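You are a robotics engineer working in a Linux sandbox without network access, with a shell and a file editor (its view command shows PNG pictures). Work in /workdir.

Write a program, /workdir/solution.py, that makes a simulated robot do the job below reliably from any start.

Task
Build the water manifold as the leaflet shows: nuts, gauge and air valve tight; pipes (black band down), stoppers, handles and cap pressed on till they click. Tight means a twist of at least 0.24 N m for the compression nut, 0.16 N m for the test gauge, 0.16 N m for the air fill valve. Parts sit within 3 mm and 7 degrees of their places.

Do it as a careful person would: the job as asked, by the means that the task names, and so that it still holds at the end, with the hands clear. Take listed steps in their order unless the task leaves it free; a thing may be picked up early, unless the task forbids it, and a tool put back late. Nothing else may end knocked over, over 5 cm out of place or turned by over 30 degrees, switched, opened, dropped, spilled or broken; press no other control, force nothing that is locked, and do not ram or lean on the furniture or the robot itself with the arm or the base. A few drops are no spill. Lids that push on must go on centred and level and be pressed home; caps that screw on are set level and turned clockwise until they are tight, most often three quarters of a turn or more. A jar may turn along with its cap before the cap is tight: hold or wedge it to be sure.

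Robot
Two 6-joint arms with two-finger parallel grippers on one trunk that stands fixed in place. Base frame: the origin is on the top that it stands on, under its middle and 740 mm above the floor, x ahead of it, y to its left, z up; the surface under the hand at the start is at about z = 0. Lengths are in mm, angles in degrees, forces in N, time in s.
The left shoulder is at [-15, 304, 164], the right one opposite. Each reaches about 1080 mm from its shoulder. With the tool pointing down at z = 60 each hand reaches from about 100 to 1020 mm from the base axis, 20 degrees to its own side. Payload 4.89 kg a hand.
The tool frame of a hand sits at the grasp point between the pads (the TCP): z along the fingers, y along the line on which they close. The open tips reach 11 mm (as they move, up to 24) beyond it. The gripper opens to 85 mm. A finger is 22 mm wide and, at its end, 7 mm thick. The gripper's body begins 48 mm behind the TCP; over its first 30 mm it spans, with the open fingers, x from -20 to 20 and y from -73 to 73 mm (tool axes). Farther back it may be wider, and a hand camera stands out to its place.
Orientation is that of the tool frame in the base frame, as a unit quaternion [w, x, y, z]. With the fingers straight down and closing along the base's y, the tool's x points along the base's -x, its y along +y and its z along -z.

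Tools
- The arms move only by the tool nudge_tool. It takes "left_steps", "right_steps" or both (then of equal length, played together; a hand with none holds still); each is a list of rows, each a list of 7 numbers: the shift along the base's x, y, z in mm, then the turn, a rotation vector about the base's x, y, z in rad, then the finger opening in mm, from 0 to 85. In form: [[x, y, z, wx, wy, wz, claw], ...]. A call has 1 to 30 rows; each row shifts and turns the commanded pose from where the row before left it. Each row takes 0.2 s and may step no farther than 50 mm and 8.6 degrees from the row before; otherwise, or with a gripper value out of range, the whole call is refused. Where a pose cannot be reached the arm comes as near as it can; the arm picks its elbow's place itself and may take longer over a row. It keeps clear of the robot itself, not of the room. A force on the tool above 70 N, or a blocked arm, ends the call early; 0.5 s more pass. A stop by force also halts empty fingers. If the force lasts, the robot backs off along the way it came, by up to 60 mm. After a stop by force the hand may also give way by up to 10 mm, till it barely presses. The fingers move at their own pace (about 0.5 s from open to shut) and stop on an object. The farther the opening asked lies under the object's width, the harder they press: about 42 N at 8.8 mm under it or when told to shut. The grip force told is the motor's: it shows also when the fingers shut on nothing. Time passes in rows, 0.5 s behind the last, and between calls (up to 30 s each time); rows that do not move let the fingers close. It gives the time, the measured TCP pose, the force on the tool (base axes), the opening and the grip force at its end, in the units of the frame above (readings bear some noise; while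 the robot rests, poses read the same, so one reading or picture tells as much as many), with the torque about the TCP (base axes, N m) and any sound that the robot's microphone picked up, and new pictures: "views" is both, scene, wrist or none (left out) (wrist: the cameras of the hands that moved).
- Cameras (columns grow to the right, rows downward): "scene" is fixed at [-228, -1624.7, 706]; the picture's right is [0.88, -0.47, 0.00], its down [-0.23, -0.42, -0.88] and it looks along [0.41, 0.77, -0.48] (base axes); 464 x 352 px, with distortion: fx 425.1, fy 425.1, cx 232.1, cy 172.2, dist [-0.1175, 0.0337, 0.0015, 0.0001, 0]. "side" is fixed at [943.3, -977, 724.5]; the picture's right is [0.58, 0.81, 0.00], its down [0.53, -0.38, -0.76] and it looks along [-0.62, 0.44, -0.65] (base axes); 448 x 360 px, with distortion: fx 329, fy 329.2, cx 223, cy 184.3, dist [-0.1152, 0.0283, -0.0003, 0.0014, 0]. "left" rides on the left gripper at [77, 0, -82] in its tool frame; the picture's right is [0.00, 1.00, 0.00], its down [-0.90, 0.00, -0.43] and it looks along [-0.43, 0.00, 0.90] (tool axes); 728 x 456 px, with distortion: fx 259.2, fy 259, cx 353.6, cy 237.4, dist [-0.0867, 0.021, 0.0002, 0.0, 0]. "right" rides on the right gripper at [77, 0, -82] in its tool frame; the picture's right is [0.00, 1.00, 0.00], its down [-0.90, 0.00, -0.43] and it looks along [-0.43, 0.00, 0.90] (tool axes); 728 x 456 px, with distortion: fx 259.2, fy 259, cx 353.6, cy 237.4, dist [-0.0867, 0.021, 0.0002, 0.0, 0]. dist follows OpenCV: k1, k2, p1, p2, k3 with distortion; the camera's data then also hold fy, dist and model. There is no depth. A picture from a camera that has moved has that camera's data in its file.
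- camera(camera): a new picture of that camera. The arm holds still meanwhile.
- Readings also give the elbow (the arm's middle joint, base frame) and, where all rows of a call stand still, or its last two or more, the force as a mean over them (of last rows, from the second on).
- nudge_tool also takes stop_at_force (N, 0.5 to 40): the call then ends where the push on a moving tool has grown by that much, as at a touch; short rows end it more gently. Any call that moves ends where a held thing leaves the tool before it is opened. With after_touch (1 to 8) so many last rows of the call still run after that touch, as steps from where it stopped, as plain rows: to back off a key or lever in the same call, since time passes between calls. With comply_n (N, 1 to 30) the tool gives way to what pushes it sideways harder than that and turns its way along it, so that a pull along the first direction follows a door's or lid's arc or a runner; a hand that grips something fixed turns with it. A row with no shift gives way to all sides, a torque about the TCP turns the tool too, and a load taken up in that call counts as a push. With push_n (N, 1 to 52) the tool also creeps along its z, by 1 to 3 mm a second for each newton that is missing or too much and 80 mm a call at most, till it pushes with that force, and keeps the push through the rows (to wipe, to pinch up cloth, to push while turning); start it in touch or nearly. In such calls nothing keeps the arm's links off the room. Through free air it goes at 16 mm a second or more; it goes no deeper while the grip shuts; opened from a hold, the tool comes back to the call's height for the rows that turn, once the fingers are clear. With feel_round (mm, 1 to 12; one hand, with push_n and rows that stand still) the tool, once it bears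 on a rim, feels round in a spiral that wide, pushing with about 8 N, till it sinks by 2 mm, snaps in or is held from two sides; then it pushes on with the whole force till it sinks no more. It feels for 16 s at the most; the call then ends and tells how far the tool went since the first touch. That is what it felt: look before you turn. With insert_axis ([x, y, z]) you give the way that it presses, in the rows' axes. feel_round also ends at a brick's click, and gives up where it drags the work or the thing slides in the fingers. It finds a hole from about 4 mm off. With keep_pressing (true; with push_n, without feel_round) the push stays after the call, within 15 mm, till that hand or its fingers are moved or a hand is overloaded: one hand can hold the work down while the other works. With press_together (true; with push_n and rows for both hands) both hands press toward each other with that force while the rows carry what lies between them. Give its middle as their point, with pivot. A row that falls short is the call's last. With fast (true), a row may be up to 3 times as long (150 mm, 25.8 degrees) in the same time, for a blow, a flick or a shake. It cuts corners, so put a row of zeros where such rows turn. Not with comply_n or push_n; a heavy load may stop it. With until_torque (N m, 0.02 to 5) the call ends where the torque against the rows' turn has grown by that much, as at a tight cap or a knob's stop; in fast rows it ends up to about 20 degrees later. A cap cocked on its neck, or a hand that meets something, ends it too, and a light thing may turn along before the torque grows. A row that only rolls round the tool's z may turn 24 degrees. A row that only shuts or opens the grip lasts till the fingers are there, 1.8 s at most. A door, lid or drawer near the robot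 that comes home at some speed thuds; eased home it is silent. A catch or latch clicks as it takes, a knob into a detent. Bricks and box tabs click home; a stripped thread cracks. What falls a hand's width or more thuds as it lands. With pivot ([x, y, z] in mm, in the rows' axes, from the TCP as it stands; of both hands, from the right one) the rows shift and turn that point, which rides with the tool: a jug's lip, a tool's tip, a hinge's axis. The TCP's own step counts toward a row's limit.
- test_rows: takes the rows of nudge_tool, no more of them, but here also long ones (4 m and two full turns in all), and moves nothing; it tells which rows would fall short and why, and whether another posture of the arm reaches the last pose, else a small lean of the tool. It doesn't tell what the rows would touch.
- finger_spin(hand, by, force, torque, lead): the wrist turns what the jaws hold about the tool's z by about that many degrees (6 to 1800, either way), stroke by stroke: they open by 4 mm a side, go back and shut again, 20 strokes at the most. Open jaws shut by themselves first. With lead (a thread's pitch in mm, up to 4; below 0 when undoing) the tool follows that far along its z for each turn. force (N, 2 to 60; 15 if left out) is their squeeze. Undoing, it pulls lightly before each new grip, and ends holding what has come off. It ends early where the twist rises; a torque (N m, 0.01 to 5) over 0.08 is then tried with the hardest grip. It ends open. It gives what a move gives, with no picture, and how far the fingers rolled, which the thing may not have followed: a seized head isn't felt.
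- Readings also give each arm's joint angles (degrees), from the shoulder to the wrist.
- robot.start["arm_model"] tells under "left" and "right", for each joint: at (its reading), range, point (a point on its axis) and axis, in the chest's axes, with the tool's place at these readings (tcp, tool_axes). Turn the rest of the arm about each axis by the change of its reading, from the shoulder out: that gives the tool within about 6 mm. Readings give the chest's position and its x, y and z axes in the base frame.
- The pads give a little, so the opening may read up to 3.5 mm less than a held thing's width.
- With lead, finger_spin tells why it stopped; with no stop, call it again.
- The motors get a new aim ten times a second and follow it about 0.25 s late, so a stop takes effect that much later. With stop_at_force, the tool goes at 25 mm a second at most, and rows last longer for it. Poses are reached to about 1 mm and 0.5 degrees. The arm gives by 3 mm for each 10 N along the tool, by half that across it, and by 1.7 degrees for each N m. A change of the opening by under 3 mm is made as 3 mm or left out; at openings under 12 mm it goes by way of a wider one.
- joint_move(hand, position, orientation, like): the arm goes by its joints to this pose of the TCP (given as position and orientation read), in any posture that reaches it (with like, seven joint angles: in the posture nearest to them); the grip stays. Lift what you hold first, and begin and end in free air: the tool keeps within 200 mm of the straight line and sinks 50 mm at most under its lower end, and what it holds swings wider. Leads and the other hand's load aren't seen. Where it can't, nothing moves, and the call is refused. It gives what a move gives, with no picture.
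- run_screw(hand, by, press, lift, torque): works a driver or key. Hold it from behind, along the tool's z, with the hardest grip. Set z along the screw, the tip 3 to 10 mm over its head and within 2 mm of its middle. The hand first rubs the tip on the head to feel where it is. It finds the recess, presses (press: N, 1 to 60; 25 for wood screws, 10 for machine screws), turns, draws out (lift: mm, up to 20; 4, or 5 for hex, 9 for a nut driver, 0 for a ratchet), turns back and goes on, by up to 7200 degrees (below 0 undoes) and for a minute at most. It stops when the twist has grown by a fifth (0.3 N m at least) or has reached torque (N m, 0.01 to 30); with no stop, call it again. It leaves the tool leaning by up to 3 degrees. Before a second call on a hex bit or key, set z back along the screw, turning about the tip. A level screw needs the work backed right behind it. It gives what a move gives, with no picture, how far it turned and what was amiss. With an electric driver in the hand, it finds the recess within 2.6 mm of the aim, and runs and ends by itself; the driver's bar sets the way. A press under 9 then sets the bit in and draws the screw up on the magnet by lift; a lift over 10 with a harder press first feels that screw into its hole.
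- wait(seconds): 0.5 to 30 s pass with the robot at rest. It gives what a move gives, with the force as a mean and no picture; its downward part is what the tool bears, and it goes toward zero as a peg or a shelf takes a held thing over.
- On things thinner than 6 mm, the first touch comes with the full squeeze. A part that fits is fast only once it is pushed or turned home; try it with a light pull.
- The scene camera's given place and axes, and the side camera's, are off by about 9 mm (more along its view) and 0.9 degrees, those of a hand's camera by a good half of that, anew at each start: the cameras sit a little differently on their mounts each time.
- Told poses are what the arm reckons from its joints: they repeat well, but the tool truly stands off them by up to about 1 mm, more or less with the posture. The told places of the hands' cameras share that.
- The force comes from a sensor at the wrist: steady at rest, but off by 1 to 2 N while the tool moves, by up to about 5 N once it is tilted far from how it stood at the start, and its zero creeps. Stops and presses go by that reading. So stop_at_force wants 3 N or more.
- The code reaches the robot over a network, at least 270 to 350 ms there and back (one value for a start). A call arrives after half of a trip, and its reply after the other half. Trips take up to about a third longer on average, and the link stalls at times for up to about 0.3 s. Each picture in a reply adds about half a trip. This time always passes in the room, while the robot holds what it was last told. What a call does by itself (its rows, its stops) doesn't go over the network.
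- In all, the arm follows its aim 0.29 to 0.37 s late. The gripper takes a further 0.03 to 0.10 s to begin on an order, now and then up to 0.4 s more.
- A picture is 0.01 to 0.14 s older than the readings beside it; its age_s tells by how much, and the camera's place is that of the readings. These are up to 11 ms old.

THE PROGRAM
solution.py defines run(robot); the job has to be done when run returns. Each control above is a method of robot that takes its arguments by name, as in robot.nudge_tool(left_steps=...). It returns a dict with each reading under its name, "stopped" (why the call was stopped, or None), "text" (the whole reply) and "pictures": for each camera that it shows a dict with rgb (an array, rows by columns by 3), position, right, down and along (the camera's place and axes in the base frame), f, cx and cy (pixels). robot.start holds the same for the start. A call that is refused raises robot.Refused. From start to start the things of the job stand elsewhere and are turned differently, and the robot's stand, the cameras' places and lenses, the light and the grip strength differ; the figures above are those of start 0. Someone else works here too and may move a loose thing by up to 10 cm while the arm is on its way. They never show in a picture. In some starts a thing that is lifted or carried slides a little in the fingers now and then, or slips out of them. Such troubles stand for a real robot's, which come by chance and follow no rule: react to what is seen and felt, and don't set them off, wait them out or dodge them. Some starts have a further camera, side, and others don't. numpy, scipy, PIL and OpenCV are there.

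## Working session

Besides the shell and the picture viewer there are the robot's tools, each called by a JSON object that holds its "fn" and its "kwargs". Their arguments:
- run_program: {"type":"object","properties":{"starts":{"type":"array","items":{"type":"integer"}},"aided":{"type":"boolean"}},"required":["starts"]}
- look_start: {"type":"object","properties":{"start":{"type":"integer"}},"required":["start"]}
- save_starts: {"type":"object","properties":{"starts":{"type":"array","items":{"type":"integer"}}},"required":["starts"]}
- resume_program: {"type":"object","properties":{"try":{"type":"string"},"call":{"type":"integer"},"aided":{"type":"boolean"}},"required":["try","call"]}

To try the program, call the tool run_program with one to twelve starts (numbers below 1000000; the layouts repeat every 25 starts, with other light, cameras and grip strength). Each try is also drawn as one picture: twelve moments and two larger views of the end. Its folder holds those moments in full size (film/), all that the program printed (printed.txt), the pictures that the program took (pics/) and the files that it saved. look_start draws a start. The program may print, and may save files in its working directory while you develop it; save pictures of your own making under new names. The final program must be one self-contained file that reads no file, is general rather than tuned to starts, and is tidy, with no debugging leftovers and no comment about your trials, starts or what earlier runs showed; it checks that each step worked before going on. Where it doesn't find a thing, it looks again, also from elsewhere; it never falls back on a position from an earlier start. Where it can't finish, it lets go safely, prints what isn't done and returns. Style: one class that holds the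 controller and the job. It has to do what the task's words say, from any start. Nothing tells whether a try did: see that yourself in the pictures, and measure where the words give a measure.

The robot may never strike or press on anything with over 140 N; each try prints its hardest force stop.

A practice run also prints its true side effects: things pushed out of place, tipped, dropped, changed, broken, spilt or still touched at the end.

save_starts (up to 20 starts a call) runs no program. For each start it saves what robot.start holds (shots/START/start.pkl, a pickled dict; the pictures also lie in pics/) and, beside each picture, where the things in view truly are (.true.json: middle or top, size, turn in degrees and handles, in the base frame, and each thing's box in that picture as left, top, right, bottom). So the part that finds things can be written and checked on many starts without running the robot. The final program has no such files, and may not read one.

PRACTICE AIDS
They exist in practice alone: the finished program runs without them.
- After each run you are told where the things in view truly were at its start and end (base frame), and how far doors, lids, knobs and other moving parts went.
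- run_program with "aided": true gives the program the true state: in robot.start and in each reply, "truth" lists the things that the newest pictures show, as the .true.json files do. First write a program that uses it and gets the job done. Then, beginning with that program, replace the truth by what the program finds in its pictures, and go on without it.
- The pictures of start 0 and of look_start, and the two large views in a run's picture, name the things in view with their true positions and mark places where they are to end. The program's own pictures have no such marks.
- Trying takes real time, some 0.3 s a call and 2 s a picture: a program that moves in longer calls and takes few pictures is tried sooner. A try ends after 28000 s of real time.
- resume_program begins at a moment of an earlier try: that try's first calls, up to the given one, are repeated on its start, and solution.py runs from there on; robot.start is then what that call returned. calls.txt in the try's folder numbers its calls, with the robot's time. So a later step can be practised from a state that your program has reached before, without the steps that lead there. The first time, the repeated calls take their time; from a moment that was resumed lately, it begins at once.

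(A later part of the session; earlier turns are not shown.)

```bash
cd /workdir; ls; wc -l src/*.py; cat mk.sh; cat ed.py; ls tmp | head -100
```

```text
dev
ed.py
mb.py
mk.sh
pics
runs
sheet.py
shots
solution.py
src
start0
tmp
tools_sheet.py
   904 src/p1.py
  1261 src/p2.py
   203 src/tail.py
  2368 total
#!/bin/bash
# usage: mk.sh MODE
cd /workdir; cat src/p1.py src/p2.py > mb.py; (cat mb.py; sed "s/@MODE@/$1/" src/tail.py) > solution.py; python3 -c "import solution" && echo built $1
class F:
    def __init__(s,p): s.p='/workdir/src/'+p; s.s=open(s.p).read()
    def __enter__(s): return s
    def __exit__(s,t,*a):
        if t is None: open(s.p,'w').write(s.s)
    def sub(s,a,b):
        assert s.s.count(a)==1,(s.s.count(a),a); s.s=s.s.replace(a,b)
    def all(s,a,b):
        assert s.s.count(a)>=1,a; s.s=s.s.replace(a,b)
    def between(s,a,b,new):
        assert s.s.count(a)==1,(s.s.count(a),a)
        i=s.s.index(a); j=s.s.index(b,i); s.s=s.s[:i]+new+s.s[j:]
a.png
b.png
c.png
c9.py
cal1.pkl
cal101.pkl
cal126.pkl
cal176.pkl
cal26.pkl
cal51.pkl
cal76.pkl
col.py
corr3.npy
corr3l.npy
cp.py
cr.png
cr.py
d1.out
d1.txt
d2.out
d2.txt
d3.py
dbg.py
dr.py
dry.py
dry0.txt
dry1.txt
dry10.txt
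dry11.txt
dry12.txt
dry13.txt
dry14.txt
dry15.txt
dry16.txt
dry17.txt
dry18.txt
dry19.txt
dry2.txt
dry20.txt
dry21.txt
dry22.txt
dry23.txt
dry24.txt
dry3.txt
dry4.txt
dry5.txt
dry6.txt
dry7.txt
dry8.txt
dry9.txt
dryA.txt
dryB.txt
dryC.txt
dryD.txt
dryE.txt
e1.py
e2.py
e3.py
e4.py
fake.py
fp.out
fp.png
fp.py
fr.py
hd.py
hd2.py
hd3.py
hd4.py
hd5.py
hd6.py
hd7.py
hd8.py
held_012_start212.pkl
held_012_start217.pkl
held_012_start219.pkl
held_012_start220.pkl
held_012_start223.pkl
held_012_start227.pkl
hf.py
ho.py
ho_219.png
ho_220.png
ho_223.png
ins.py
lab.py
layout.py
lb.py
lp.py
ls.py
m3.pkl
mapv.py
mkst.py
ms.py
pr.py
pv.png
pv.py
r1.out
r1.py
r2.out
rep.py
```

```bash
cd /workdir; sed -n 1,420p src/p2.py
```

```text
def carried(tools, spheres):
    """Centres and radii of spheres that ride with the tool, for each of its poses."""
    return spheres[:, :3] @ tools[:, :3, :3].transpose(0, 2, 1) + tools[:, None, :3, 3], spheres[:, 3]


def joined(*groups):
    return np.concatenate([group[0] for group in groups], 1), np.concatenate([group[1] for group in groups])


def apart(a, b):
    """Distance and angle between poses."""
    trace = np.sum(a[..., :3, :3] * b[..., :3, :3], (-1, -2))
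    return norm(a[..., :3, 3] - b[..., :3, 3], axis=-1), np.degrees(np.arccos(np.clip((trace - 1) / 2, -1, 1)))


def gap_to(point, part):
    return block_distance(np.reshape(point, (1, 1, 3)), np.zeros(1), part_blocks(part.kind, part.pose))[0]


def foot_blocks(arm):
    frame = pose(arm.base * [1, 1, 0])
    return [post(frame, 75, 0, 90), post(frame, 62, 0, 226)]


MAST_POLE = ([-5, 0, 80], [-150, 0, 700], 25)
MAST_FOOT = [post(pose(), 50, 0, 105), block(pose(), -90, 72, -25, 25, 72, 108)]
PARKED = np.array([[pan, -15, 95, 80, 90, 0] for pan in (-155.0, -110.0, -60.0)])
STEP, STEP_ANGLE = 48.0, 8.4
SNUG, ROOMY = 2.5, 15.0
GRASP_TILTS = (2, 12, -13, 22, -22, 35, -35, 45, -45, 55, -55)


# ---------------------------------------------------------------- grasps and places

def pinch(centre, height, tilt, width, tall=False):
    """The tool pose that takes what stands at centre, with its lowest corner at height.

    A low thing is taken near that corner, a tall one nearer the middle of the pads."""
    low = -1.0 if tilt >= 0 else 1.0
    upright = 1 - abs(tilt) / 45
    inset = 11 * (max(0, np.cos(np.radians(2 * tilt))) if tall else upright * abs(upright))
    corner = np.array([centre[0] - low * inset, centre[1], height])
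    return pose(corner - down(tilt) @ [low * 11, 0, tip(width)], 0, down(tilt))


def grasps(part, cramped):
    """Groups of tool poses that all hold the part alike, each with its cost.

    Where it is cramped, the fingers open less and may take the part with their edges."""
    spec, rest, groups = KINDS[part.kind], rest_of(part.pose), []
    if rest == "lying":
        centre, height = apply(part.pose, spec.lying * UP), max(1.8, spec.side - 10)
        yaw = heading(part.pose[:, 2])
        ways = [([yaw], spec.width, centre), ([yaw + 180], spec.width, centre)]
        if spec.height < 42:
            ways += [([yaw - 90, yaw + 90], (spec.height, spec.height), middle(part))]
    else:
        centre, yaw = middle(part), heading(part.pose[:, 0])
        height = part.pose[2, 3] + spec.standing if rest == "standing" else max(1.8, spec.height - 20)
        ways = [(np.arange(0, 360, 15), spec.width, centre)]
        if part.kind == "handle":
            ways = [([yaw - 90, yaw + 90], spec.width, centre), ([yaw, yaw + 180], (14, 14), centre)]
    for yaws, width, centre in ways:
        proper = width == spec.width
        opening = round(width[1] + 6) if cramped else spec.opening if proper else round(width[1] + 14)
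        for tilt, aside in [(tilt, 0) for tilt in GRASP_TILTS] + [(2, -6), (2, 8)] * bool(cramped):
            tools = spun(shifted(pinch(centre, height, tilt, width[0]), [aside, 0, 0]), centre, yaws)
            groups.append(Record(tools=tools, width=width, proper=proper, opening=opening,
                                 cost=abs(tilt) / 18 + max(0, -tilt) / 60 + abs(aside) / 3 + 3 * (not proper)))
    return groups


def rough_grasps(part):
    """Groups of grasps across or along the axis of a part in any pose; they only serve to move it."""
    spec, corners, groups = KINDS[part.kind], corners_of(part.kind, part.pose), []
    upright = abs(part.pose[2, 2]) > 0.9
    yaw = heading(part.pose[:, 0 if upright else 2])
    ways = [([yaw, yaw + 180], spec.lying), ([yaw - 90, yaw + 90], spec.height / 2)]
    if upright and part.kind != "handle":
        ways = [(np.arange(0, 360, 30), spec.lying)]
    for (yaws, along), slide in product(ways, (0, 22, -22, 40) if part.kind == "pipe" else (0,)):
        width = max(np.ptp(apply(pose(yaw=-yaw), corners)[:, 1]) for yaw in yaws)
        askew = abs(width - np.array([2 * spec.radius, 2 * spec.side, spec.height])).min()
        centre = apply(part.pose, (along + slide) * UP)
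        lowest = max(corners[:, 2].min() + 1.8, centre[2] - 10)
        heights = np.linspace(lowest, max(lowest, centre[2] - 1.7), 3) if width < 62 else ()
        for height, tilt, aside in product(heights, (2, 22, -22, 45, -45), (0, 5, -5, 9, -9)):
            tools = spun(shifted(pinch(centre, height, tilt, min(width, 20)), [aside, 0, 0]), centre, yaws)
            cost = (askew + height - lowest + abs(aside)) / 3 + abs(tilt) / 18 + abs(slide) / 25
            groups.append(Record(tools=tools, width=(5, width), opening=round(width + 6), cost=cost))
    return groups


def tilt_for(hold):
    """The tilt of the tool at which the held part is upright."""
    return np.degrees(np.arctan2(hold[0, 2], -hold[2, 2]))


def make_site(kind, tone, x, y, entry, seat, *narrows):
    """A place on the manifold: the part's foot meets it at entry and is led down to seat.

    narrows are the depths under entry at which the part is past an edge that it may catch on."""
    return Record(kind=kind, tone=tone, x=x, y=y, entry=entry, seat=seat, narrows=narrows,
                  name=f"{tone} {kind}" if tone else kind, part=None, turned=0.0, jammed=False)


# For a thread: the height at which the part rests on it and how much further it goes, the height of
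# the fingertips over the part's foot, the tilts to try, the longest stroke, and the twists (N m) at
# which the turning slows down and ends.
EASY_TILTS = (0, 20, -20, 35, -35, 45, -45)
THREADS = {
    "nut": Record(loose=65, travel=6, tips=3, tilts=(28, 35, 45, 52, -35, -45), stroke=135, snug=0.3, tight=0.7),
    "valve": Record(loose=59, travel=3, tips=-1, tilts=EASY_TILTS, stroke=180, snug=0.24, tight=0.47),
    "gauge": Record(loose=59, travel=3, tips=24, tilts=EASY_TILTS, stroke=180, snug=0.24, tight=0.55),
}


def job_sites():
    """The places in the order of the leaflet; the middle outlet comes first, while it has room."""
    outlets = sorted(OUTLETS.items(), key=lambda outlet: abs(outlet[1]))
    rounds = [("pipe", BAR_Y, 84, 68, 5), ("ring", BAR_Y, 158, 88, 8), ("nut", BAR_Y, 158, 82, 8, 22),
              ("stopper", BAR_Y, 158, 144, 7), ("handle", VALVE_Y, 58.2, 50.5, 3.5)]
    sites = [make_site(kind, tone, x, *place) for kind, *place in rounds for tone, x in outlets]
    return sites + [make_site("valve", None, AIR_X, BAR_Y, 63, 59, 1.6),
                    make_site("cap", None, AIR_X, BAR_Y, 96.3, 85.5, 5),
                    make_site("gauge", None, GAUGE_X, BAR_Y, 62, 59, 1)]


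def tones_for(site):
    return (site.tone,) if site.kind in ("pipe", "handle") else KINDS[site.kind].tones


def suits(part, site):
    return part.kind == site.kind and part.tone in tones_for(site)


class ManifoldBuilder:
    """Moves the arms, keeps a map of the table and does the job."""

    def __init__(self, robot):
        self.robot, self.reading = robot, robot.start
        self.arms = [arm_geometry(robot.start, name) for name in ("right", "left")]
        for arm, other in zip(self.arms, self.arms[::-1]):
            arm.other, arm.command, arm.gap = other, self.measured(arm), 85
            arm.mount, arm.calibrated, arm.parked, arm.load = np.eye(4), False, False, None
            arm.shunned = []
        self.sites, self.loose = job_sites(), []
        self.manifold = self.rack = self.easel = None
        self.bare, self.seen = np.zeros((2, *TABLE.shape[:2]), bool)
        self.unknown = np.full(TABLE.shape[:2], -200.0)
        self.last_loss, self.sought = None, None
        self.searches, self.clicks, self.knocks, self.cramped = 0, 0, 0, 0
        self.chance = np.random.default_rng(0)

    # ------------------------------------------------------------ readings and moves

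    def measured(self, arm):
        w, x, y, z = self.reading[f"{arm.name}_orientation"]
        return pose(self.reading[f"{arm.name}_position"], 0, Rotation.from_quat([x, y, z, w]).as_matrix())

    def links(self, arm):
        return posture(arm, np.nan_to_num(joints_for(arm, arm.command[None])))[1]

    def sensed(self, what):
        return np.array(self.reading[f"{self.arm.name}_{what}"])

    def play(self, rows, **options):
        rows = np.array(rows, float).tolist()
        self.reading = self.robot.nudge_tool(**{f"{self.arm.name}_steps": rows}, **options)
        self.arm.gap, self.arm.parked = round(rows[-1][6]), False
        self.clicks += any(sound in str(self.reading.get("heard")) for sound in ("snap", "click"))
        return self.reading["stopped"]

    def follow(self, tools, gap=None, last_gap=None, step=STEP, **options):
        """Sets the gap and moves in straight lines through the poses; tells whether the tool got to the last."""
        arm, rows, poses = self.arm, [], []
        gap = arm.gap if gap is None else gap
        if gap != arm.gap:
            rows, poses = [[0] * 6 + [gap]], [arm.command]
        for a, b in zip([arm.command, *tools], tools):
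            rotation = Rotation.from_matrix(b[:3, :3] @ a[:3, :3].T).as_rotvec()
            count = int(max(norm(b[:3, 3] - a[:3, 3]) / step, np.degrees(norm(rotation)) / STEP_ANGLE)) + 1
            row = np.r_[(b[:3, 3] - a[:3, 3]) / count, rotation / count, gap]
            rows += [row] * count
            poses += [pose(a[:3, 3] + k * row[:3], 0, Rotation.from_rotvec(k * row[3:6]).as_matrix() @ a[:3, :3])
                      for k in range(1, count + 1)]
        if last_gap not in (None, gap):
            rows, poses = rows + [[0] * 6 + [last_gap]], poses + poses[-1:]
        for first in range(0, len(rows), 30):
            stopped = self.play(rows[first:first + 30], **options)
            arm.command = poses[first:first + 30][-1]
            distance, angle = apart(arm.command, self.measured(arm))
            if stopped or distance > 1.2 or angle > 1:
                aim, arm.command = arm.command, self.measured(arm)
                if not stopped and "out of reach" in self.reading["text"] and (distance > 3 or angle > 2):
                    arm.shunned.append(aim)
                    return False
                if stopped:
                    return False
        return True

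    def grip(self, gap):
        self.play([[0] * 6 + [gap]])

    def push(self, force, **options):
        """Presses straight down from where the tool is."""
        rows = [[0] * 6 + [self.arm.gap]] * (1 if options else 8)
        self.play(rows, push_n=force, insert_axis=[0, 0, -1], **options)
        self.arm.command = self.measured(self.arm)

    def align(self, tool):
        """Moves to a pose and takes up what is left of the error."""
        arrived = self.follow([tool])
        if arrived and norm((self.measured(self.arm) - tool)[:2, 3]) > 0.55:
            self.arm.command = self.measured(self.arm)
            arrived = self.follow([tool])
        return arrived

    def holds(self, width):
        return width[0] - 3.6 < self.sensed("finger_gap") < width[1] + 2

    # ------------------------------------------------------------ room to move

    def mounted(self):
        return [site.part for site in self.sites if site.part]

    def boards(self):
        rack = [block(self.rack, *limits) for limits in RACK_BOXES] if self.rack is not None else []
        return [block(self.manifold, *BOARD_BOX)] + rack

    def obstacles(self, ignore=()):
        blocks = []
        if self.manifold is not None:
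            blocks += manifold_blocks(self.manifold)
        if self.rack is not None:
            blocks += [block(self.rack, *limits) for limits in RACK_BOXES]
            blocks += [post(self.rack, 5, 0, 45, (x, 0)) for x in RACK_PEGS]
        if self.easel is not None:
            blocks += [block(self.easel @ EASEL_LEAN, -4, 30, -218, 218, 0, 305),
                       block(self.easel, 0, 170, -218, 218, 0, 4), block(self.easel, 70, 170, -218, 218, 0, 120)]
        for parts, frame in ((self.loose, np.eye(4)), (self.mounted(), self.manifold)):
            for part in parts:
                if not any(part is other for other in ignore):
                    blocks += part_blocks(part.kind, frame @ part.pose)
        return blocks

    def reachable(self, arm, tools):
        """Which tool poses are within the joints' ranges and away from those that could not be reached."""
        joints = joints_for(arm, tools)
        usable = ((joints > JOINT_RANGE[0]) & (joints < JOINT_RANGE[1])).all(-1)
        for refused in arm.shunned:
            distance, angle = apart(tools, refused)
            usable &= (distance > 20) | (angle > 12)
        return usable

    def rooms(self, arm, tools, gap, load=None, ignore=(), planning=True):
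        """For each tool pose, the room toward known things, the robot itself and unknown things.

        While planning, the other arm is taken to be parked."""
        spheres = hand_spheres(gap)
        if load:
            spheres = np.vstack([spheres, load_spheres(load.part.kind, load.hold)])
        outline = np.vstack([hand_spheres(85)[:4], hand_spheres(85)[4::3]])
        others = posture(arm.other, PARKED[:1])[1] if planning else self.links(arm.other)
        others = others[:7] + [(arm.other.base * [1, 1, 0], arm.other.base, 72)]
        blocks, rooms = self.obstacles(ignore) + MAST_FOOT, []
        for chunk in np.array_split(tools, len(tools) // 60 + 1):
            links = posture(arm, joints_for(arm, chunk))[1]
            wrist = beads(links[4:7])
            centres, radii = joined(carried(chunk, spheres), wrist, beads(links[3:4]))
            far_end = joined(carried(chunk, outline), wrist)
            whole = joined(far_end, beads(links[1:4]))
            outside, height = self.unknown[cells_of(centres)], centres[..., 2]
            known = np.min([block_distance(centres, radii, blocks), 8 * block_distance(*beads(links[7:]), blocks),
                            (height + 12 * (radii == 0) - radii).min(1)], 0)
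            body = np.min([block_distance(*far_end, foot_blocks(arm)) - 11,
                           capsule_distance(*far_end, *links[0]) - 20,
                           capsule_distance(*far_end, *links[1]) - 32,
                           capsule_distance(*whole, *MAST_POLE) - 12,
                           *[capsule_distance(*whole, *link) - 35 for link in others]], 0)
            unseen = np.max([outside, (height - 100 + 1.75 * outside) / 2, height - 280], 0) - radii
            rooms.append(np.c_[known, 2 * body + 24 * self.cramped, unseen.min(1) + 6 * self.cramped])
        return np.concatenate(rooms)

    def clearance(self, arm, tools, gap, load=None, ignore=(), planning=True):
        """The least room at each tool pose; negative where it can't be taken."""
        tools = np.array(tools)
        usable = self.reachable(arm, tools)
        room = np.full(usable.shape, -99.0)
        if usable.any():
            room[usable] = self.rooms(arm, tools[usable], gap, load, ignore, planning).min(1)
        return room

    def leg(self, a, b, fineness=1):
        """Tool poses, one row apart, along a straight line between two postures."""
        tools = posture(self.arm, np.linspace(a, b, 25))[0]
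        distance, angle = apart(tools[1:], tools[:-1])
        rows = np.r_[0, np.cumsum(np.maximum(distance / STEP, angle / STEP_ANGLE) + 1e-6)]
        stations = np.linspace(0, rows[-1], (int(rows[-1] * 1.04) + 1) * fineness + 1)
        return posture(self.arm, a + np.interp(stations, rows, np.linspace(0, 1, 25))[:, None] * (b - a))[0]

    def route(self, goal, gap, margin, scatter):
        """The shortest free way over waypoints above, behind and scattered round both ends, or None."""
        arm, ends = self.arm, np.array([self.arm.command, goal])
        nodes = list(ends)
        for end, joints in zip(ends, np.nan_to_num(joints_for(arm, ends))):
            for tool in (end, backed(end, 80), backed(end, 170)):
                nodes += [shifted(tool, (z - tool[2, 3]) * UP) for z in (230, 330) if z > tool[2, 3] + 30]
            nodes += [shifted(end, 60 * UP), backed(end, 80), backed(end, 170)]
            nodes += list(posture(arm, np.array([[joints[0], lift, elbow, lift + elbow, 90, joints[5]]
                                                 for lift, elbow in ((0, 97), (-8, 88), (22, 62))]))[0])
            for x, y, z, yaw in self.chance.uniform([-80, -80, 10, -30], [80, 80, 170, 30], (scatter, 4)):
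                nodes.append(pose(end[:3, 3] + [x, y, z], yaw, end[:3, :3]))
        if np.isnan(joints_for(arm, ends)).any():
            return None
        roomy = self.clearance(arm, nodes[2:], gap, arm.load, planning=False) > margin * 2 / 3
        nodes = np.array(nodes)[np.r_[True, True, roomy]]
        joints, rooms = joints_for(arm, nodes), self.rooms(arm, nodes, gap, arm.load, planning=False)
        if rooms[1, 0] < -3 or not self.reachable(arm, goal):
            return None

        def free(i, j):
            """A leg may be as narrow as its ends, but only near them."""
            tools = self.leg(joints[i], joints[j], 2)[1:]
            need = np.min([rooms[k] - 1.5 + 0.1 * apart(tools, nodes[k])[0][:, None] for k in (i, j)], 0)
            return ((self.reachable(arm, tools) | (apart(tools, arm.command)[0] < 45)).all()
                    and (self.rooms(arm, tools, gap, arm.load, planning=False) >= need.clip(None, margin)).all())

        def length(i, j):
            return norm((joints[i] - joints[j]) * [1.5, 1.5, 1.2, 0.8, 1, 1]) / STEP_ANGLE

        queue, reached = [(0.0, 0.0, [0])], set()
        tests = 0
        while queue and tests < 900:
            _, cost, way = heapq.heappop(queue)
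            tests += way[-1] not in reached
            if way[-1] in reached or (len(way) > 1 and not free(*way[-2:])):
                continue
            if way[-1] == 1:
                legs = [self.leg(joints[i], joints[j]) for i, j in zip(way, way[1:])]
                return list(np.concatenate(legs)[1:])
            reached.add(way[-1])
            for k in set(range(len(joints))) - reached:
                total = cost + length(way[-1], k) + 2
                heapq.heappush(queue, (total + 1.3 * length(k, 1), total, way + [k]))
        return None

    def travel(self, goal, gap=None):
        """Goes to a pose by a free way; the fingers narrow first, if they can, and widen last."""
        arm = self.arm
        gap = arm.gap if gap is None else gap
        for _ in range(3):
            narrow = gap < arm.gap and self.clearance(arm, arm.command, gap) > 1
            on_way = gap if narrow else arm.gap
            way = self.route(goal, on_way, ROOMY, 0) or self.route(goal, on_way, ROOMY / 2, 25)
            if way is None:
                arm.shunned.append(goal)
                return False
            start = arm.command
            if self.follow(way, on_way, gap):
                return True
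            if arm.load and not self.holds(arm.load.width):
                return False
            if self.reading["stopped"]:
                self.back_out([start, *way])
        return False

    def back_out(self, way):
        """Goes back a little along a way on which the arm has met something, and shuns that place."""
        met = np.argmin(sum(apart(np.array(way), self.arm.command)))
        self.follow(way[max(met - 2, 0):max(met, 1)][::-1])
        self.arm.shunned += way[max(met, 1):met + 2]
        self.knocks += 1
        if self.knocks > 4:
            raise RuntimeError("the arm keeps meeting something that it doesn't see")

    def park(self):
        arm = self.arm
        arm.parked = arm.parked or any(self.travel(goal) for goal in posture(arm, PARKED)[0])
        if not arm.parked:
            raise RuntimeError(f"the {arm.name} arm finds no way to a resting place")

    def use(self, arm):
        """Makes this the working arm, with the other out of its way and its camera measured."""
        if not arm.other.parked:
            self.arm = arm.other
            self.park()
        self.arm = arm
        if not arm.calibrated and self.manifold is not None:
            self.calibrate()

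    # ------------------------------------------------------------ looking

    def picture(self):
        arm = self.arm
        picture = self.robot.camera(camera=arm.name)["pictures"][arm.name]
        links = self.links(arm)[:4] + self.links(arm.other)[:4]
        view = make_view(picture, arm.mount, self.measured(arm), min(float(self.sensed("finger_gap")), 85),
                         links, 5 if arm.calibrated else 18)
        if arm.load:
            load = arm.load
            view.robot |= grown(silhouette(view, KINDS[load.part.kind].model.solids, view.tool @ load.hold), 8)
        return view

    def look_at(self, target, distance, yaw=None, tilt=0, farther=()):
        """A picture of a place from the best free pose, or None where there is none."""
        arm, tools, costs = self.arm, [], []
        yaws = np.arange(-180, 180, 30)
        for reach, lean in product((distance, *farther), (0, 10, 20, 35, -15, -30)):
            eye_to_tool = np.array([-77, 0, 82]) - reach * np.array([-0.14, 0, 0.99])
            tools.extend(spun(pose(target + down(lean) @ eye_to_tool, 0, down(lean)), target, yaws + (yaw or 0)))
            costs.extend((abs(yaws) * (yaw is not None) + abs(lean - tilt) + (reach - distance) / 5) / 10)
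        joints = joints_for(arm, np.array(tools))
        costs = costs + self.effort(arm, joints)
        for k in np.argsort(costs)[:np.isfinite(costs).sum()]:
            sight = np.linspace(apply(tools[k], [77, 0, -82]), target, 12)[None]
            hidden = min(capsule_distance(sight, 0, *link)[0] for link in posture(arm, joints[k:k + 1])[1][:2]) < 20
```

```bash
cd /workdir; sed -n 420,850p src/p2.py
```

```text
            hidden = min(capsule_distance(sight, 0, *link)[0] for link in posture(arm, joints[k:k + 1])[1][:2]) < 20
            if not hidden and self.clearance(arm, tools[k], 85, arm.load) > ROOMY:
                if self.travel(tools[k], None if arm.load else 85):
                    return self.picture()
        return None

    def effort(self, arm, joints):
        """A cost for the way from where the arm is to each posture."""
        return np.nan_to_num(abs(joints - joints_for(arm, arm.command)).max(-1) / 120, nan=np.inf)

    def chart(self, view):
        """Enters the bare mat that a picture shows; what is neither that nor known is kept clear of."""
        bare, seen = from_above(view, view.mat)
        self.bare |= bare
        self.seen |= seen
        self.outline_unknown()

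    def outline_unknown(self):
        known = self.obstacles() + [post(pose(), 80, 0, 9)]
        known += [post(pose(arm.base * [1, 1, 0]), 110, 0, 9) for arm in self.arms]
        unknown = ~self.bare
        unknown[unknown] = block_distance(TABLE[unknown][:, None], np.zeros(1), known) >= FAR
        unknown = binary_opening(unknown, np.ones((7, 7)))
        self.unknown = CELL * (distance_transform_edt(~unknown) - distance_transform_edt(unknown))

    def manifold_model(self):
        """The manifold as it is built so far; only the pipes are sure enough to be fitted to."""
        solids, covers = list(MANIFOLD.solids), []
        for part in self.mounted():
            placed = [apply(part.pose, corners) for corners in KINDS[part.kind].model.solids]
            (solids if part.kind == "pipe" else covers).extend(placed)
        return shape(solids, covers)

    def rack_model(self):
        pipes = [apply(inv(self.rack) @ part.pose, corners) for part in self.racked()
                 for corners in KINDS["pipe"].model.solids]
        return shape(RACK.solids + pipes)

    def racked(self):
        return [part for part in self.loose if part.racked]

    def track(self, view, model, frame):
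        """The pose of a board that was last at frame, or None if the picture doesn't tell."""
        found, quality = fit_on_table([view], model, frame, (4, 4, 2, 2), (6, 4, 3, 2, 1.5), 4)
        if quality > 0.42 and bare_share(view, model.solids[:1], found) < 0.05:
            return found
        quality, found = settle(view, model, frame)
        if quality > 0.5 and bare_share(view, model.solids[:1], found) < 0.05:
            return found
        quality, found = find_board([view], model)
        return found if quality > 0.55 else None

    def overview(self):
        """Looks over the table from high up until the manifold is found."""
        arm, views = self.arm, []
        for x, y, tilt in ((330, -290, 0), (330, -290, 22), (350, 0, 5), (350, -620, 5), (480, -200, -10)):
            if self.travel(pose([x, y * arm.mirror[1], 400], 0, down(tilt)), None if arm.load else 85):
                views.append(self.picture())
                self.chart(views[-1])
            quality, found = find_board(views, self.manifold_model()) if len(views) > 1 else (0, None)
            if quality > 0.42:
                self.manifold = found
                self.outline_unknown()
                return views
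        raise RuntimeError("the manifold is nowhere to be seen")

    def place_easel(self):
        score, found = find_easel(self.bare, self.seen, self.manifold[:3, 3])
        if score > 0.4:
            self.easel = found
            self.outline_unknown()

    def calibrate(self):
        """Finds how the hand's camera truly sits, from pictures of the manifold from all round."""
        arm, model, marks = self.arm, self.manifold_model(), box(-150, 150, -57, 57, 0, 60)
        spread = np.array([10, 10, 3, 4, 4, 4, 0.6, 0.6, 0.6])
        over = 40 + 60 * bool(self.mounted())

        def place(values, view):
            return view.told @ inv(twist(values[3:])) @ inv(view.told) @ slid(self.manifold, values[:3])

        def misses(values):
            return np.concatenate([values / spread] + [
                (apply(place(values, view), marks) - apply(frame, marks)).ravel() for view, frame in sights])

        for attempt in range(3):
            sights = []
            for x, distance, yaw, tilt in ((0, 270, 0, 20), (40, 220, 90, 0), (0, 240, 180, 0), (-40, 220, -90, 10)):
                view = self.look_at(apply(self.manifold, [x, 0, over]), distance, yaw + 20 * attempt, tilt)
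                if view:
                    self.chart(view)
                    guess = settle(view, model, self.manifold)[1]
                    values, quality = fit([view], model, lambda trial, _: guess @ twist(trial),
                                          (5, 5, 5, 1, 1, 1), (8, 6, 4, 3, 2, 1.5), 5)
                    if quality > 0.45:
                        sights.append((view, guess @ twist(values)))
            if len(sights) > 2:
                views = [view for view, _ in sights]
                values, quality = fit(views, model, place, spread, (4, 3, 2, 1.5, 1.5), 4,
                                      least_squares(misses, np.zeros(9)).x)
                if quality > 0.45:
                    self.manifold = slid(self.manifold, values[:3])
                    arm.mount, arm.calibrated = twist(values[3:]), True
                    return self.correct(views)
        raise RuntimeError(f"the {arm.name} camera can't be measured against the manifold")

    def correct(self, views):
        for view in views:
            view.eye = view.told @ self.arm.mount
            mask_robot(view, 5)
        return views

    def place_rack(self, views):
        """Finds the rack, and the pipes on its pegs by their colours."""
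        on_manifold = (abs(apply(inv(self.manifold), TABLE)) < [180, 65, 1]).all(-1)
        quality, found = find_board(views, RACK, on_manifold)
        if quality < 0.5:
            return
        self.rack = fit_on_table(views, RACK, found, (3, 3, 2), (3, 2, 1.5), 4)[0]
        self.loose = [part for part in self.loose if not part.racked]
        frames, votes = [pose(apply(self.rack, [x, 0, RACK_TOP])) for x in RACK_PEGS], [Counter() for _ in RACK_PEGS]
        for view in views:
            hidden = view.robot.copy()
            for k in np.argsort([norm((frame - view.eye)[:3, 3]) for frame in frames]):
                shown = silhouette(view, [cylinder(5, 45, 85)], frames[k]) & ~hidden
                hidden |= silhouette(view, [cylinder(9, 0, 92)], frames[k])
                if shown.sum() > 20:
                    votes[k][None if view.mat[shown].mean() > 0.3 else tone_of(view.tone[shown])] += shown.sum()
        for frame, tones in zip(frames, votes):
            tone = max(tones, key=tones.get, default=None)
            if tone in OUTLETS:
                self.loose.append(make_part("pipe", tone, frame, racked=True))
        self.outline_unknown()

    def move_rack(self, found):
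        for part in self.racked():
            part.pose = pose([*(found @ inv(self.rack) @ part.pose)[:2, 3], RACK_TOP])
        self.rack = found

    def knows(self, part):
        return any(part is other for other in self.loose)

    def forget(self, part):
        self.loose = [other for other in self.loose if other is not part]

    def lose(self, part):
        self.forget(part)
        self.last_loss = middle(part)

    def fixtures(self, view, boards=True):
        """Where a picture shows the robot and the things that are no loose parts, perhaps without their wood."""
        area = silhouette(view, self.manifold_model().skins[not boards:] + LABEL_AND_PLUGS, self.manifold)
        if self.rack is not None:
            area |= silhouette(view, self.rack_model().skins[2 * (not boards):] + RACK_HOLES, self.rack)
        if self.easel is not None:
            area |= silhouette(view, EASEL.skins, self.easel)
        for arm in self.arms:
            area |= silhouette(view, [cylinder(75, 0, 60)], pose(arm.base * [1, 1, 0]))
        return grown(area, 2) | view.robot

    def notice(self, view, target=None):
        """Brings the map up to date with a picture; the target is measured anew unless it was examined."""
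        if bare_share(view, MANIFOLD.solids[:1], self.manifold) > 0.08:
            found = self.track(view, self.manifold_model(), self.manifold)
            self.manifold = self.manifold if found is None else found
        if self.rack is not None and bare_share(view, RACK.solids[:1], self.rack) > 0.1:
            found = self.track(view, self.rack_model(), self.rack)
            self.move_rack(self.rack if found is None else found)
        unknown = self.fixtures(view)
        hidden = unknown.copy()
        for part in [part for part in self.loose if not part.racked]:
            drawn = silhouette(view, KINDS[part.kind].model.solids, part.pose)
            shown, distance = drawn & ~hidden, norm(middle(part) - view.eye[:3, 3])
            settled = part.examined or (part is not target and part.score > 1.05 and distance > 0.8 * part.range)
            if shown.sum() > max(30, 0.5 * drawn.sum()) and distance < 450 and view.mat[shown].mean() > 0.8:
                self.lose(part)
            elif settled and view.mat[shown].sum() < 0.4 * shown.sum():
                unknown |= grown(drawn, 2)
        for found in find_parts(view, unknown, self.manifold[:3, 3]):
            near = [part for part in self.loose if norm((middle(part) - middle(found))[:2])
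                    < 0.9 * (KINDS[part.kind].side + KINDS[found.kind].side)]
            if not near:
                self.loose.append(found)
            elif not near[0].racked and (doubt(found) < 1.5 * doubt(near[0]) or near[0] is target):
                revise(near[0], found)
        self.chart(view)

    def clues(self, view, site):
        """Where a picture shows the colour of a site's part on something that is not known."""
        hidden = self.fixtures(view, boards=False)
        for part in self.loose:
            if part.sure:
                hidden |= grown(silhouette(view, KINDS[part.kind].model.solids, part.pose), 2)
        return colour_clues(view, site.kind, tones_for(site), hidden)

    def examine(self, site, place):
        """Looks at a place from three sides for a site's part, however it lies; tells whether one is there."""
        views = []
        for yaw in (0, 120, 240):
            view = self.look_at(place, 200, yaw, -20, farther=(275,))
            if view:
                self.notice(view)
                views.append(view)
        clues = [self.clues(view, site) for view in views]
        part = len(views) > 1 and locate(views, clues, site.kind, place, self.boards(), self.chance)
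        if part:
            if part.kind in ("pipe", "nut", "cap") and upside_down(views, part):
                part.pose = upended(part.kind, part.pose)
            part.tone, part.range, part.sure, part.examined = tones_for(site)[0], 100.0, True, True
            self.loose = [other for other in self.loose if other.sure or gap_to(middle(other), part) > 4] + [part]
        return bool(part)

    def viewpoints(self):
        """Places to look at for a missing part: where one was lost, then on and all round the manifold."""
        centre = self.manifold[:3, 3]
        grid = [np.array([x, centre[1] + y, 0]) for x in (130, 420) for y in (-440, -220, 0, 200, 380)]
        if self.last_loss is None:
            return sorted(grid, key=lambda place: norm(place - centre))
        places = [self.last_loss * [1, 1, 0], *apply(self.manifold, [[-90, 0, 0], [90, 0, 0]]), *grid]
        return sorted(places, key=lambda place: norm(place - places[0]))

    def on_mat(self, place):
        stands = [MAST_POLE[0], *(arm.base for arm in self.arms)]
        return self.unknown[cells_of(place)] > 25 and all(norm((place - stand)[:2]) > 115 for stand in stands)

    def search(self, satisfied, rounds, site=None):
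        """Looks from one place after another, each round from another side, till it is satisfied.

        Patches of the colour of the site's part are examined."""
        for _ in range(rounds):
            examined = []
            for place in self.viewpoints():
                if satisfied():
                    return True
                view = self.look_at(place, 340, (0, 120, -120)[self.searches % 3])
                if view is None and self.searches:
                    self.use(self.arm.other)
                    view = self.look_at(place, 340)
                if view is None:
                    continue
                if any(other.kind == "pipe" and not other.part and not self.candidates(other) for other in self.sites):
                    self.place_rack([view])
                self.notice(view)
                for patch in coloured_places(view, self.clues(view, site), site.kind) if site else ():
                    fresh = all(norm(patch - other) > 40 for other in examined)
                    if fresh and self.on_mat(patch) and not satisfied():
                        examined.append(patch)
                        self.examine(site, patch)
            self.searches += 1
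        return satisfied()

    def wanted(self, site):
        empty = [other for other in self.sites if not other.part]
        return sum(other.kind == site.kind and tones_for(other) == tones_for(site) for other in empty)

    def candidates(self, site):
        """The surest of the parts that suit a site, no more than are still wanted."""
        return sorted([part for part in self.loose if suits(part, site)], key=doubt)[:self.wanted(site)]

    def all_found(self):
        return all(sum(part.score > 1.02 for part in self.candidates(site)) == self.wanted(site) for site in self.sites)

    def survey(self):
        """Finds the manifold, the easel, the rack and all parts."""
        for self.arm in self.arms:
            self.follow([shifted(self.arm.command, max(0, 400 - self.arm.command[2, 3]) * UP)])
        self.use(self.arms[0])
        views = self.overview()
        self.place_easel()
        views = self.calibrate() + self.correct(views)
        for y in (280, -340):
            view = self.look_at(np.array([300, self.manifold[1, 3] + y, 0]), 370, 0, 10)
            if view:
                self.chart(view)
                views.append(view)
        self.place_easel()
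        self.place_rack(views)
        for view in views:
            self.notice(view)
        self.search(self.all_found, 1)
        for part in self.loose:
            part.sure = part.racked or (part.kind != "pipe" and rest_of(part.pose) == rests(part.kind)[0])

    def see_manifold(self):
        """Measures the manifold from where the hand is; False if it had to go and look for it."""
        model, view = self.manifold_model(), self.picture()
        found = self.track(view, model, self.manifold)
        steep = view.eye[2, 2] < -0.65
        if found is not None and (steep or apart(found, self.manifold)[0] < 3):
            self.manifold = found if steep else self.manifold
            return True
        view = self.look_at(apply(self.manifold, [0, 0, 80]), 280)
        found = view and self.track(view, model, self.manifold)
        if found is None:
            self.overview()
        else:
            self.manifold = found
        return False

    # ------------------------------------------------------------ planning

    def rated(self, arm, tools, paths, gap, ignore=(), need=SNUG):
        """(cost, tool) for the tool poses whose paths are free, the best first."""
        room = self.clearance(arm, tools, gap, ignore=ignore)
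        tools, room = tools[room > need], room[room > need]
        if len(tools):
            room = np.minimum(room, self.clearance(arm, paths(tools), gap, ignore=ignore).min(0))
        costs = np.maximum(0, 12 - room) / 3 + self.effort(arm, joints_for(arm, tools))
        return [(costs[k], tools[k]) for k in np.argsort(costs) if room[k] > need]

    def standoff(self, part):
        return 90 if part.kind in ("pipe", "gauge") else 60

    def lift(self, part):
        return (60 if part.racked else 25) * UP

    def headroom(self, kind):
        """How far the fingers rise to be clear of a part that they have let go."""
        return 78 if kind == "pipe" else 45

    def ways_off(self, part, tools):
        """Poses on the way to each grasp and on the way up from it."""
        away = [backed(tools, self.standoff(part) * share) for share in (0.2, 0.4, 0.7, 1)]
        return away + [shifted(tools, self.lift(part) * share) for share in (0.5, 1)]

    def picks(self, arm, part, group):
        return self.rated(arm, group.tools, lambda tools: self.ways_off(part, tools), group.opening, [part],
                          1.2 if self.cramped else SNUG)

    def entry_poses(self, site, hold):
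        """The tool poses that set the held part upright on the mouth of its place."""
        upright = pose(attitude=down(tilt_for(hold)))
        mouth = apply(self.manifold, [site.x, site.y, site.entry])
        tool = shifted(upright, mouth - (upright @ hold)[:3, 3])
        if site.kind == "handle":
            return spun(tool, mouth, heading(self.manifold[:, 0]) - heading((tool @ hold)[:, 0]) + np.array([0, 180]))
        return spun(tool, mouth, heading(self.manifold[:, 0]) + np.arange(0, 360, 15))

    def placings(self, arm, site, hold, need=SNUG):
        tilt, depth = tilt_for(hold), site.entry - site.seat
        if abs(hold[1, 2]) > 0.1 or abs(tilt) > 58:
            return []
        own_pipe = [other.part for other in self.sites if other.x == site.x and other.kind == "pipe"]
        ignore = own_pipe if site.kind in ("ring", "nut") else ()
        heights = np.linspace(-depth, self.headroom(site.kind), 7)
        rated = self.rated(arm, self.entry_poses(site, hold), lambda tools: [shifted(tools, z * UP) for z in heights],
                           round(KINDS[site.kind].width[1] + 7), ignore, need)
        return [(cost + abs(tilt) / 25 + max(0, -tilt) / 90, tool) for cost, tool in rated]

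    def switching(self, arm):
        return 0 if arm is self.arm else 2.5 if arm.calibrated else 4

    def direct_plan(self, parts, site, known):
        """The best way to take one of the parts and bring it straight to its place, or None."""
        options = [(group.cost + self.switching(arm), arm, part, group)
                   for part in parts for group in grasps(part, self.cramped) if group.proper for arm in self.arms]
        best = None
        for cost, arm, part, group in sorted(options, key=lambda option: option[0]):
            if best and cost >= best.cost - 0.5:
                break
            hold = inv(group.tools[0]) @ part.pose
            key = (arm.name, *hold[:3, 2:].round(1).ravel())
            if key not in known:
                known[key] = self.placings(arm, site, hold)
            picks = known[key] and self.picks(arm, part, group)
            if picks and (not best or cost + picks[0][0] + known[key][0][0] < best.cost):
                best = Record(cost=cost + picks[0][0] + known[key][0][0], arm=arm, part=part, group=group,
                              tool=picks[0][1], rest=None)
        return best

    def open_spots(self, part):
        """Places on the bare mat with much room, near the manifold and handy for an arm."""
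        free = self.bare | (self.unknown > 60)
        free[free] = block_distance(TABLE[free][:, None], np.zeros(1), self.obstacles([part]) + MAST_FOOT) > 3
        room = CELL * distance_transform_edt(free)
        awkward = np.min([abs(norm(TABLE[..., :2] - arm.base[:2], axis=2) - 520) for arm in self.arms], 0)
        merit = np.minimum(room, 100) - 0.06 * norm(TABLE - self.manifold[:3, 3], axis=2) - 0.05 * awkward
        merit[(room < 38) | (awkward > 200) | (TABLE[..., 0] < 130)] = -np.inf
        spots = []
        while len(spots) < 8 and np.isfinite(merit.max()):
            spots.append(TABLE[np.unravel_index(merit.argmax(), merit.shape)])
            merit[norm(TABLE - spots[-1], axis=2) < 90] = -np.inf
        return spots

    def put_downs(self, arm, part, hold, opening, spots):
        """(cost, tool, pose of the part) for setting it down as it was taken or more upright."""
        spec, options, rise = KINDS[part.kind], [], self.headroom(part.kind) * UP
        taken = part.pose @ inv(hold)
        leans = (tilt_for(hold) + np.arange(0, 360, 90) + 180) % 360 - 180
        if abs(hold[1, 2]) > 0.7:
            leans = [np.degrees(np.arctan2(taken[2, 0], -taken[2, 2]))]
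        for lean in leans:
            tool = pose(attitude=down(lean))
            frame = tool @ hold
            rest = rest_of(frame)
            if abs(lean) > 58 or not (part.stray or (rest in rests(part.kind) and frame[2, 2] > part.pose[2, 2] - 0.5)):
                continue
            tool[2, 3] = -corners_of(part.kind, frame)[:, 2].min()
            drop = max(0, 1 - apply(tool, box(-11, 11, 0, 0, 0, tip(spec.width[0])))[:, 2].min())
            if drop > (10 if rest == "lying" or part.stray else 3):
                continue
            centre = apply(tool @ hold, spec.height / 2 * UP) * [1, 1, 0]
            for order, spot in enumerate(spots):
                tools = spun(shifted(tool, spot - centre + drop * UP), spot, np.arange(0, 360, 20))
                options += [(cost + order / 3 - 3 * frame[2, 2], tool, shifted(tool @ hold, -drop * UP))
                            for cost, tool in self.rated(arm, tools, lambda tools: [shifted(tools, rise)],
                                                         opening, [part])]
        return sorted(options, key=lambda option: option[0])

    def staging_plan(self, parts, site, known, stages):
        """A way to set a part down elsewhere, so that it gets to its place after so many such stages."""
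        options = [(group.cost + self.switching(arm), arm, part, group)
                   for part in parts for group in grasps(part, self.cramped) for arm in self.arms]
        spots, tried = self.open_spots(parts[0]), set()
        for _, arm, part, group in sorted(options, key=lambda option: option[0]):
            for _, pick in self.picks(arm, part, group)[:1]:
                for _, _, frame in self.put_downs(arm, part, inv(pick) @ part.pose, group.opening, spots):
                    staged, rest = make_part(part.kind, part.tone, frame), rest_of(frame)
                    direction = frame[:2, 2] if rest == "lying" else frame[:2, 0] * (part.kind == "handle")
                    key = (rest, *middle(staged).round(-1), *(2 * direction).round())
                    if key in tried or (rest == "lying" and sum(old[0] == rest for old in tried) >= 36 / stages ** 2):
                        continue
                    tried.add(key)
                    everything = self.loose
                    self.forget(part)
                    onward = self.plan([staged], site, known, stages - 1)
                    self.loose = everything
                    if onward and onward.cost < 11:
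                        return Record(cost=onward.cost, arm=arm, part=part, group=group, tool=pick, rest=frame)
        return None
```

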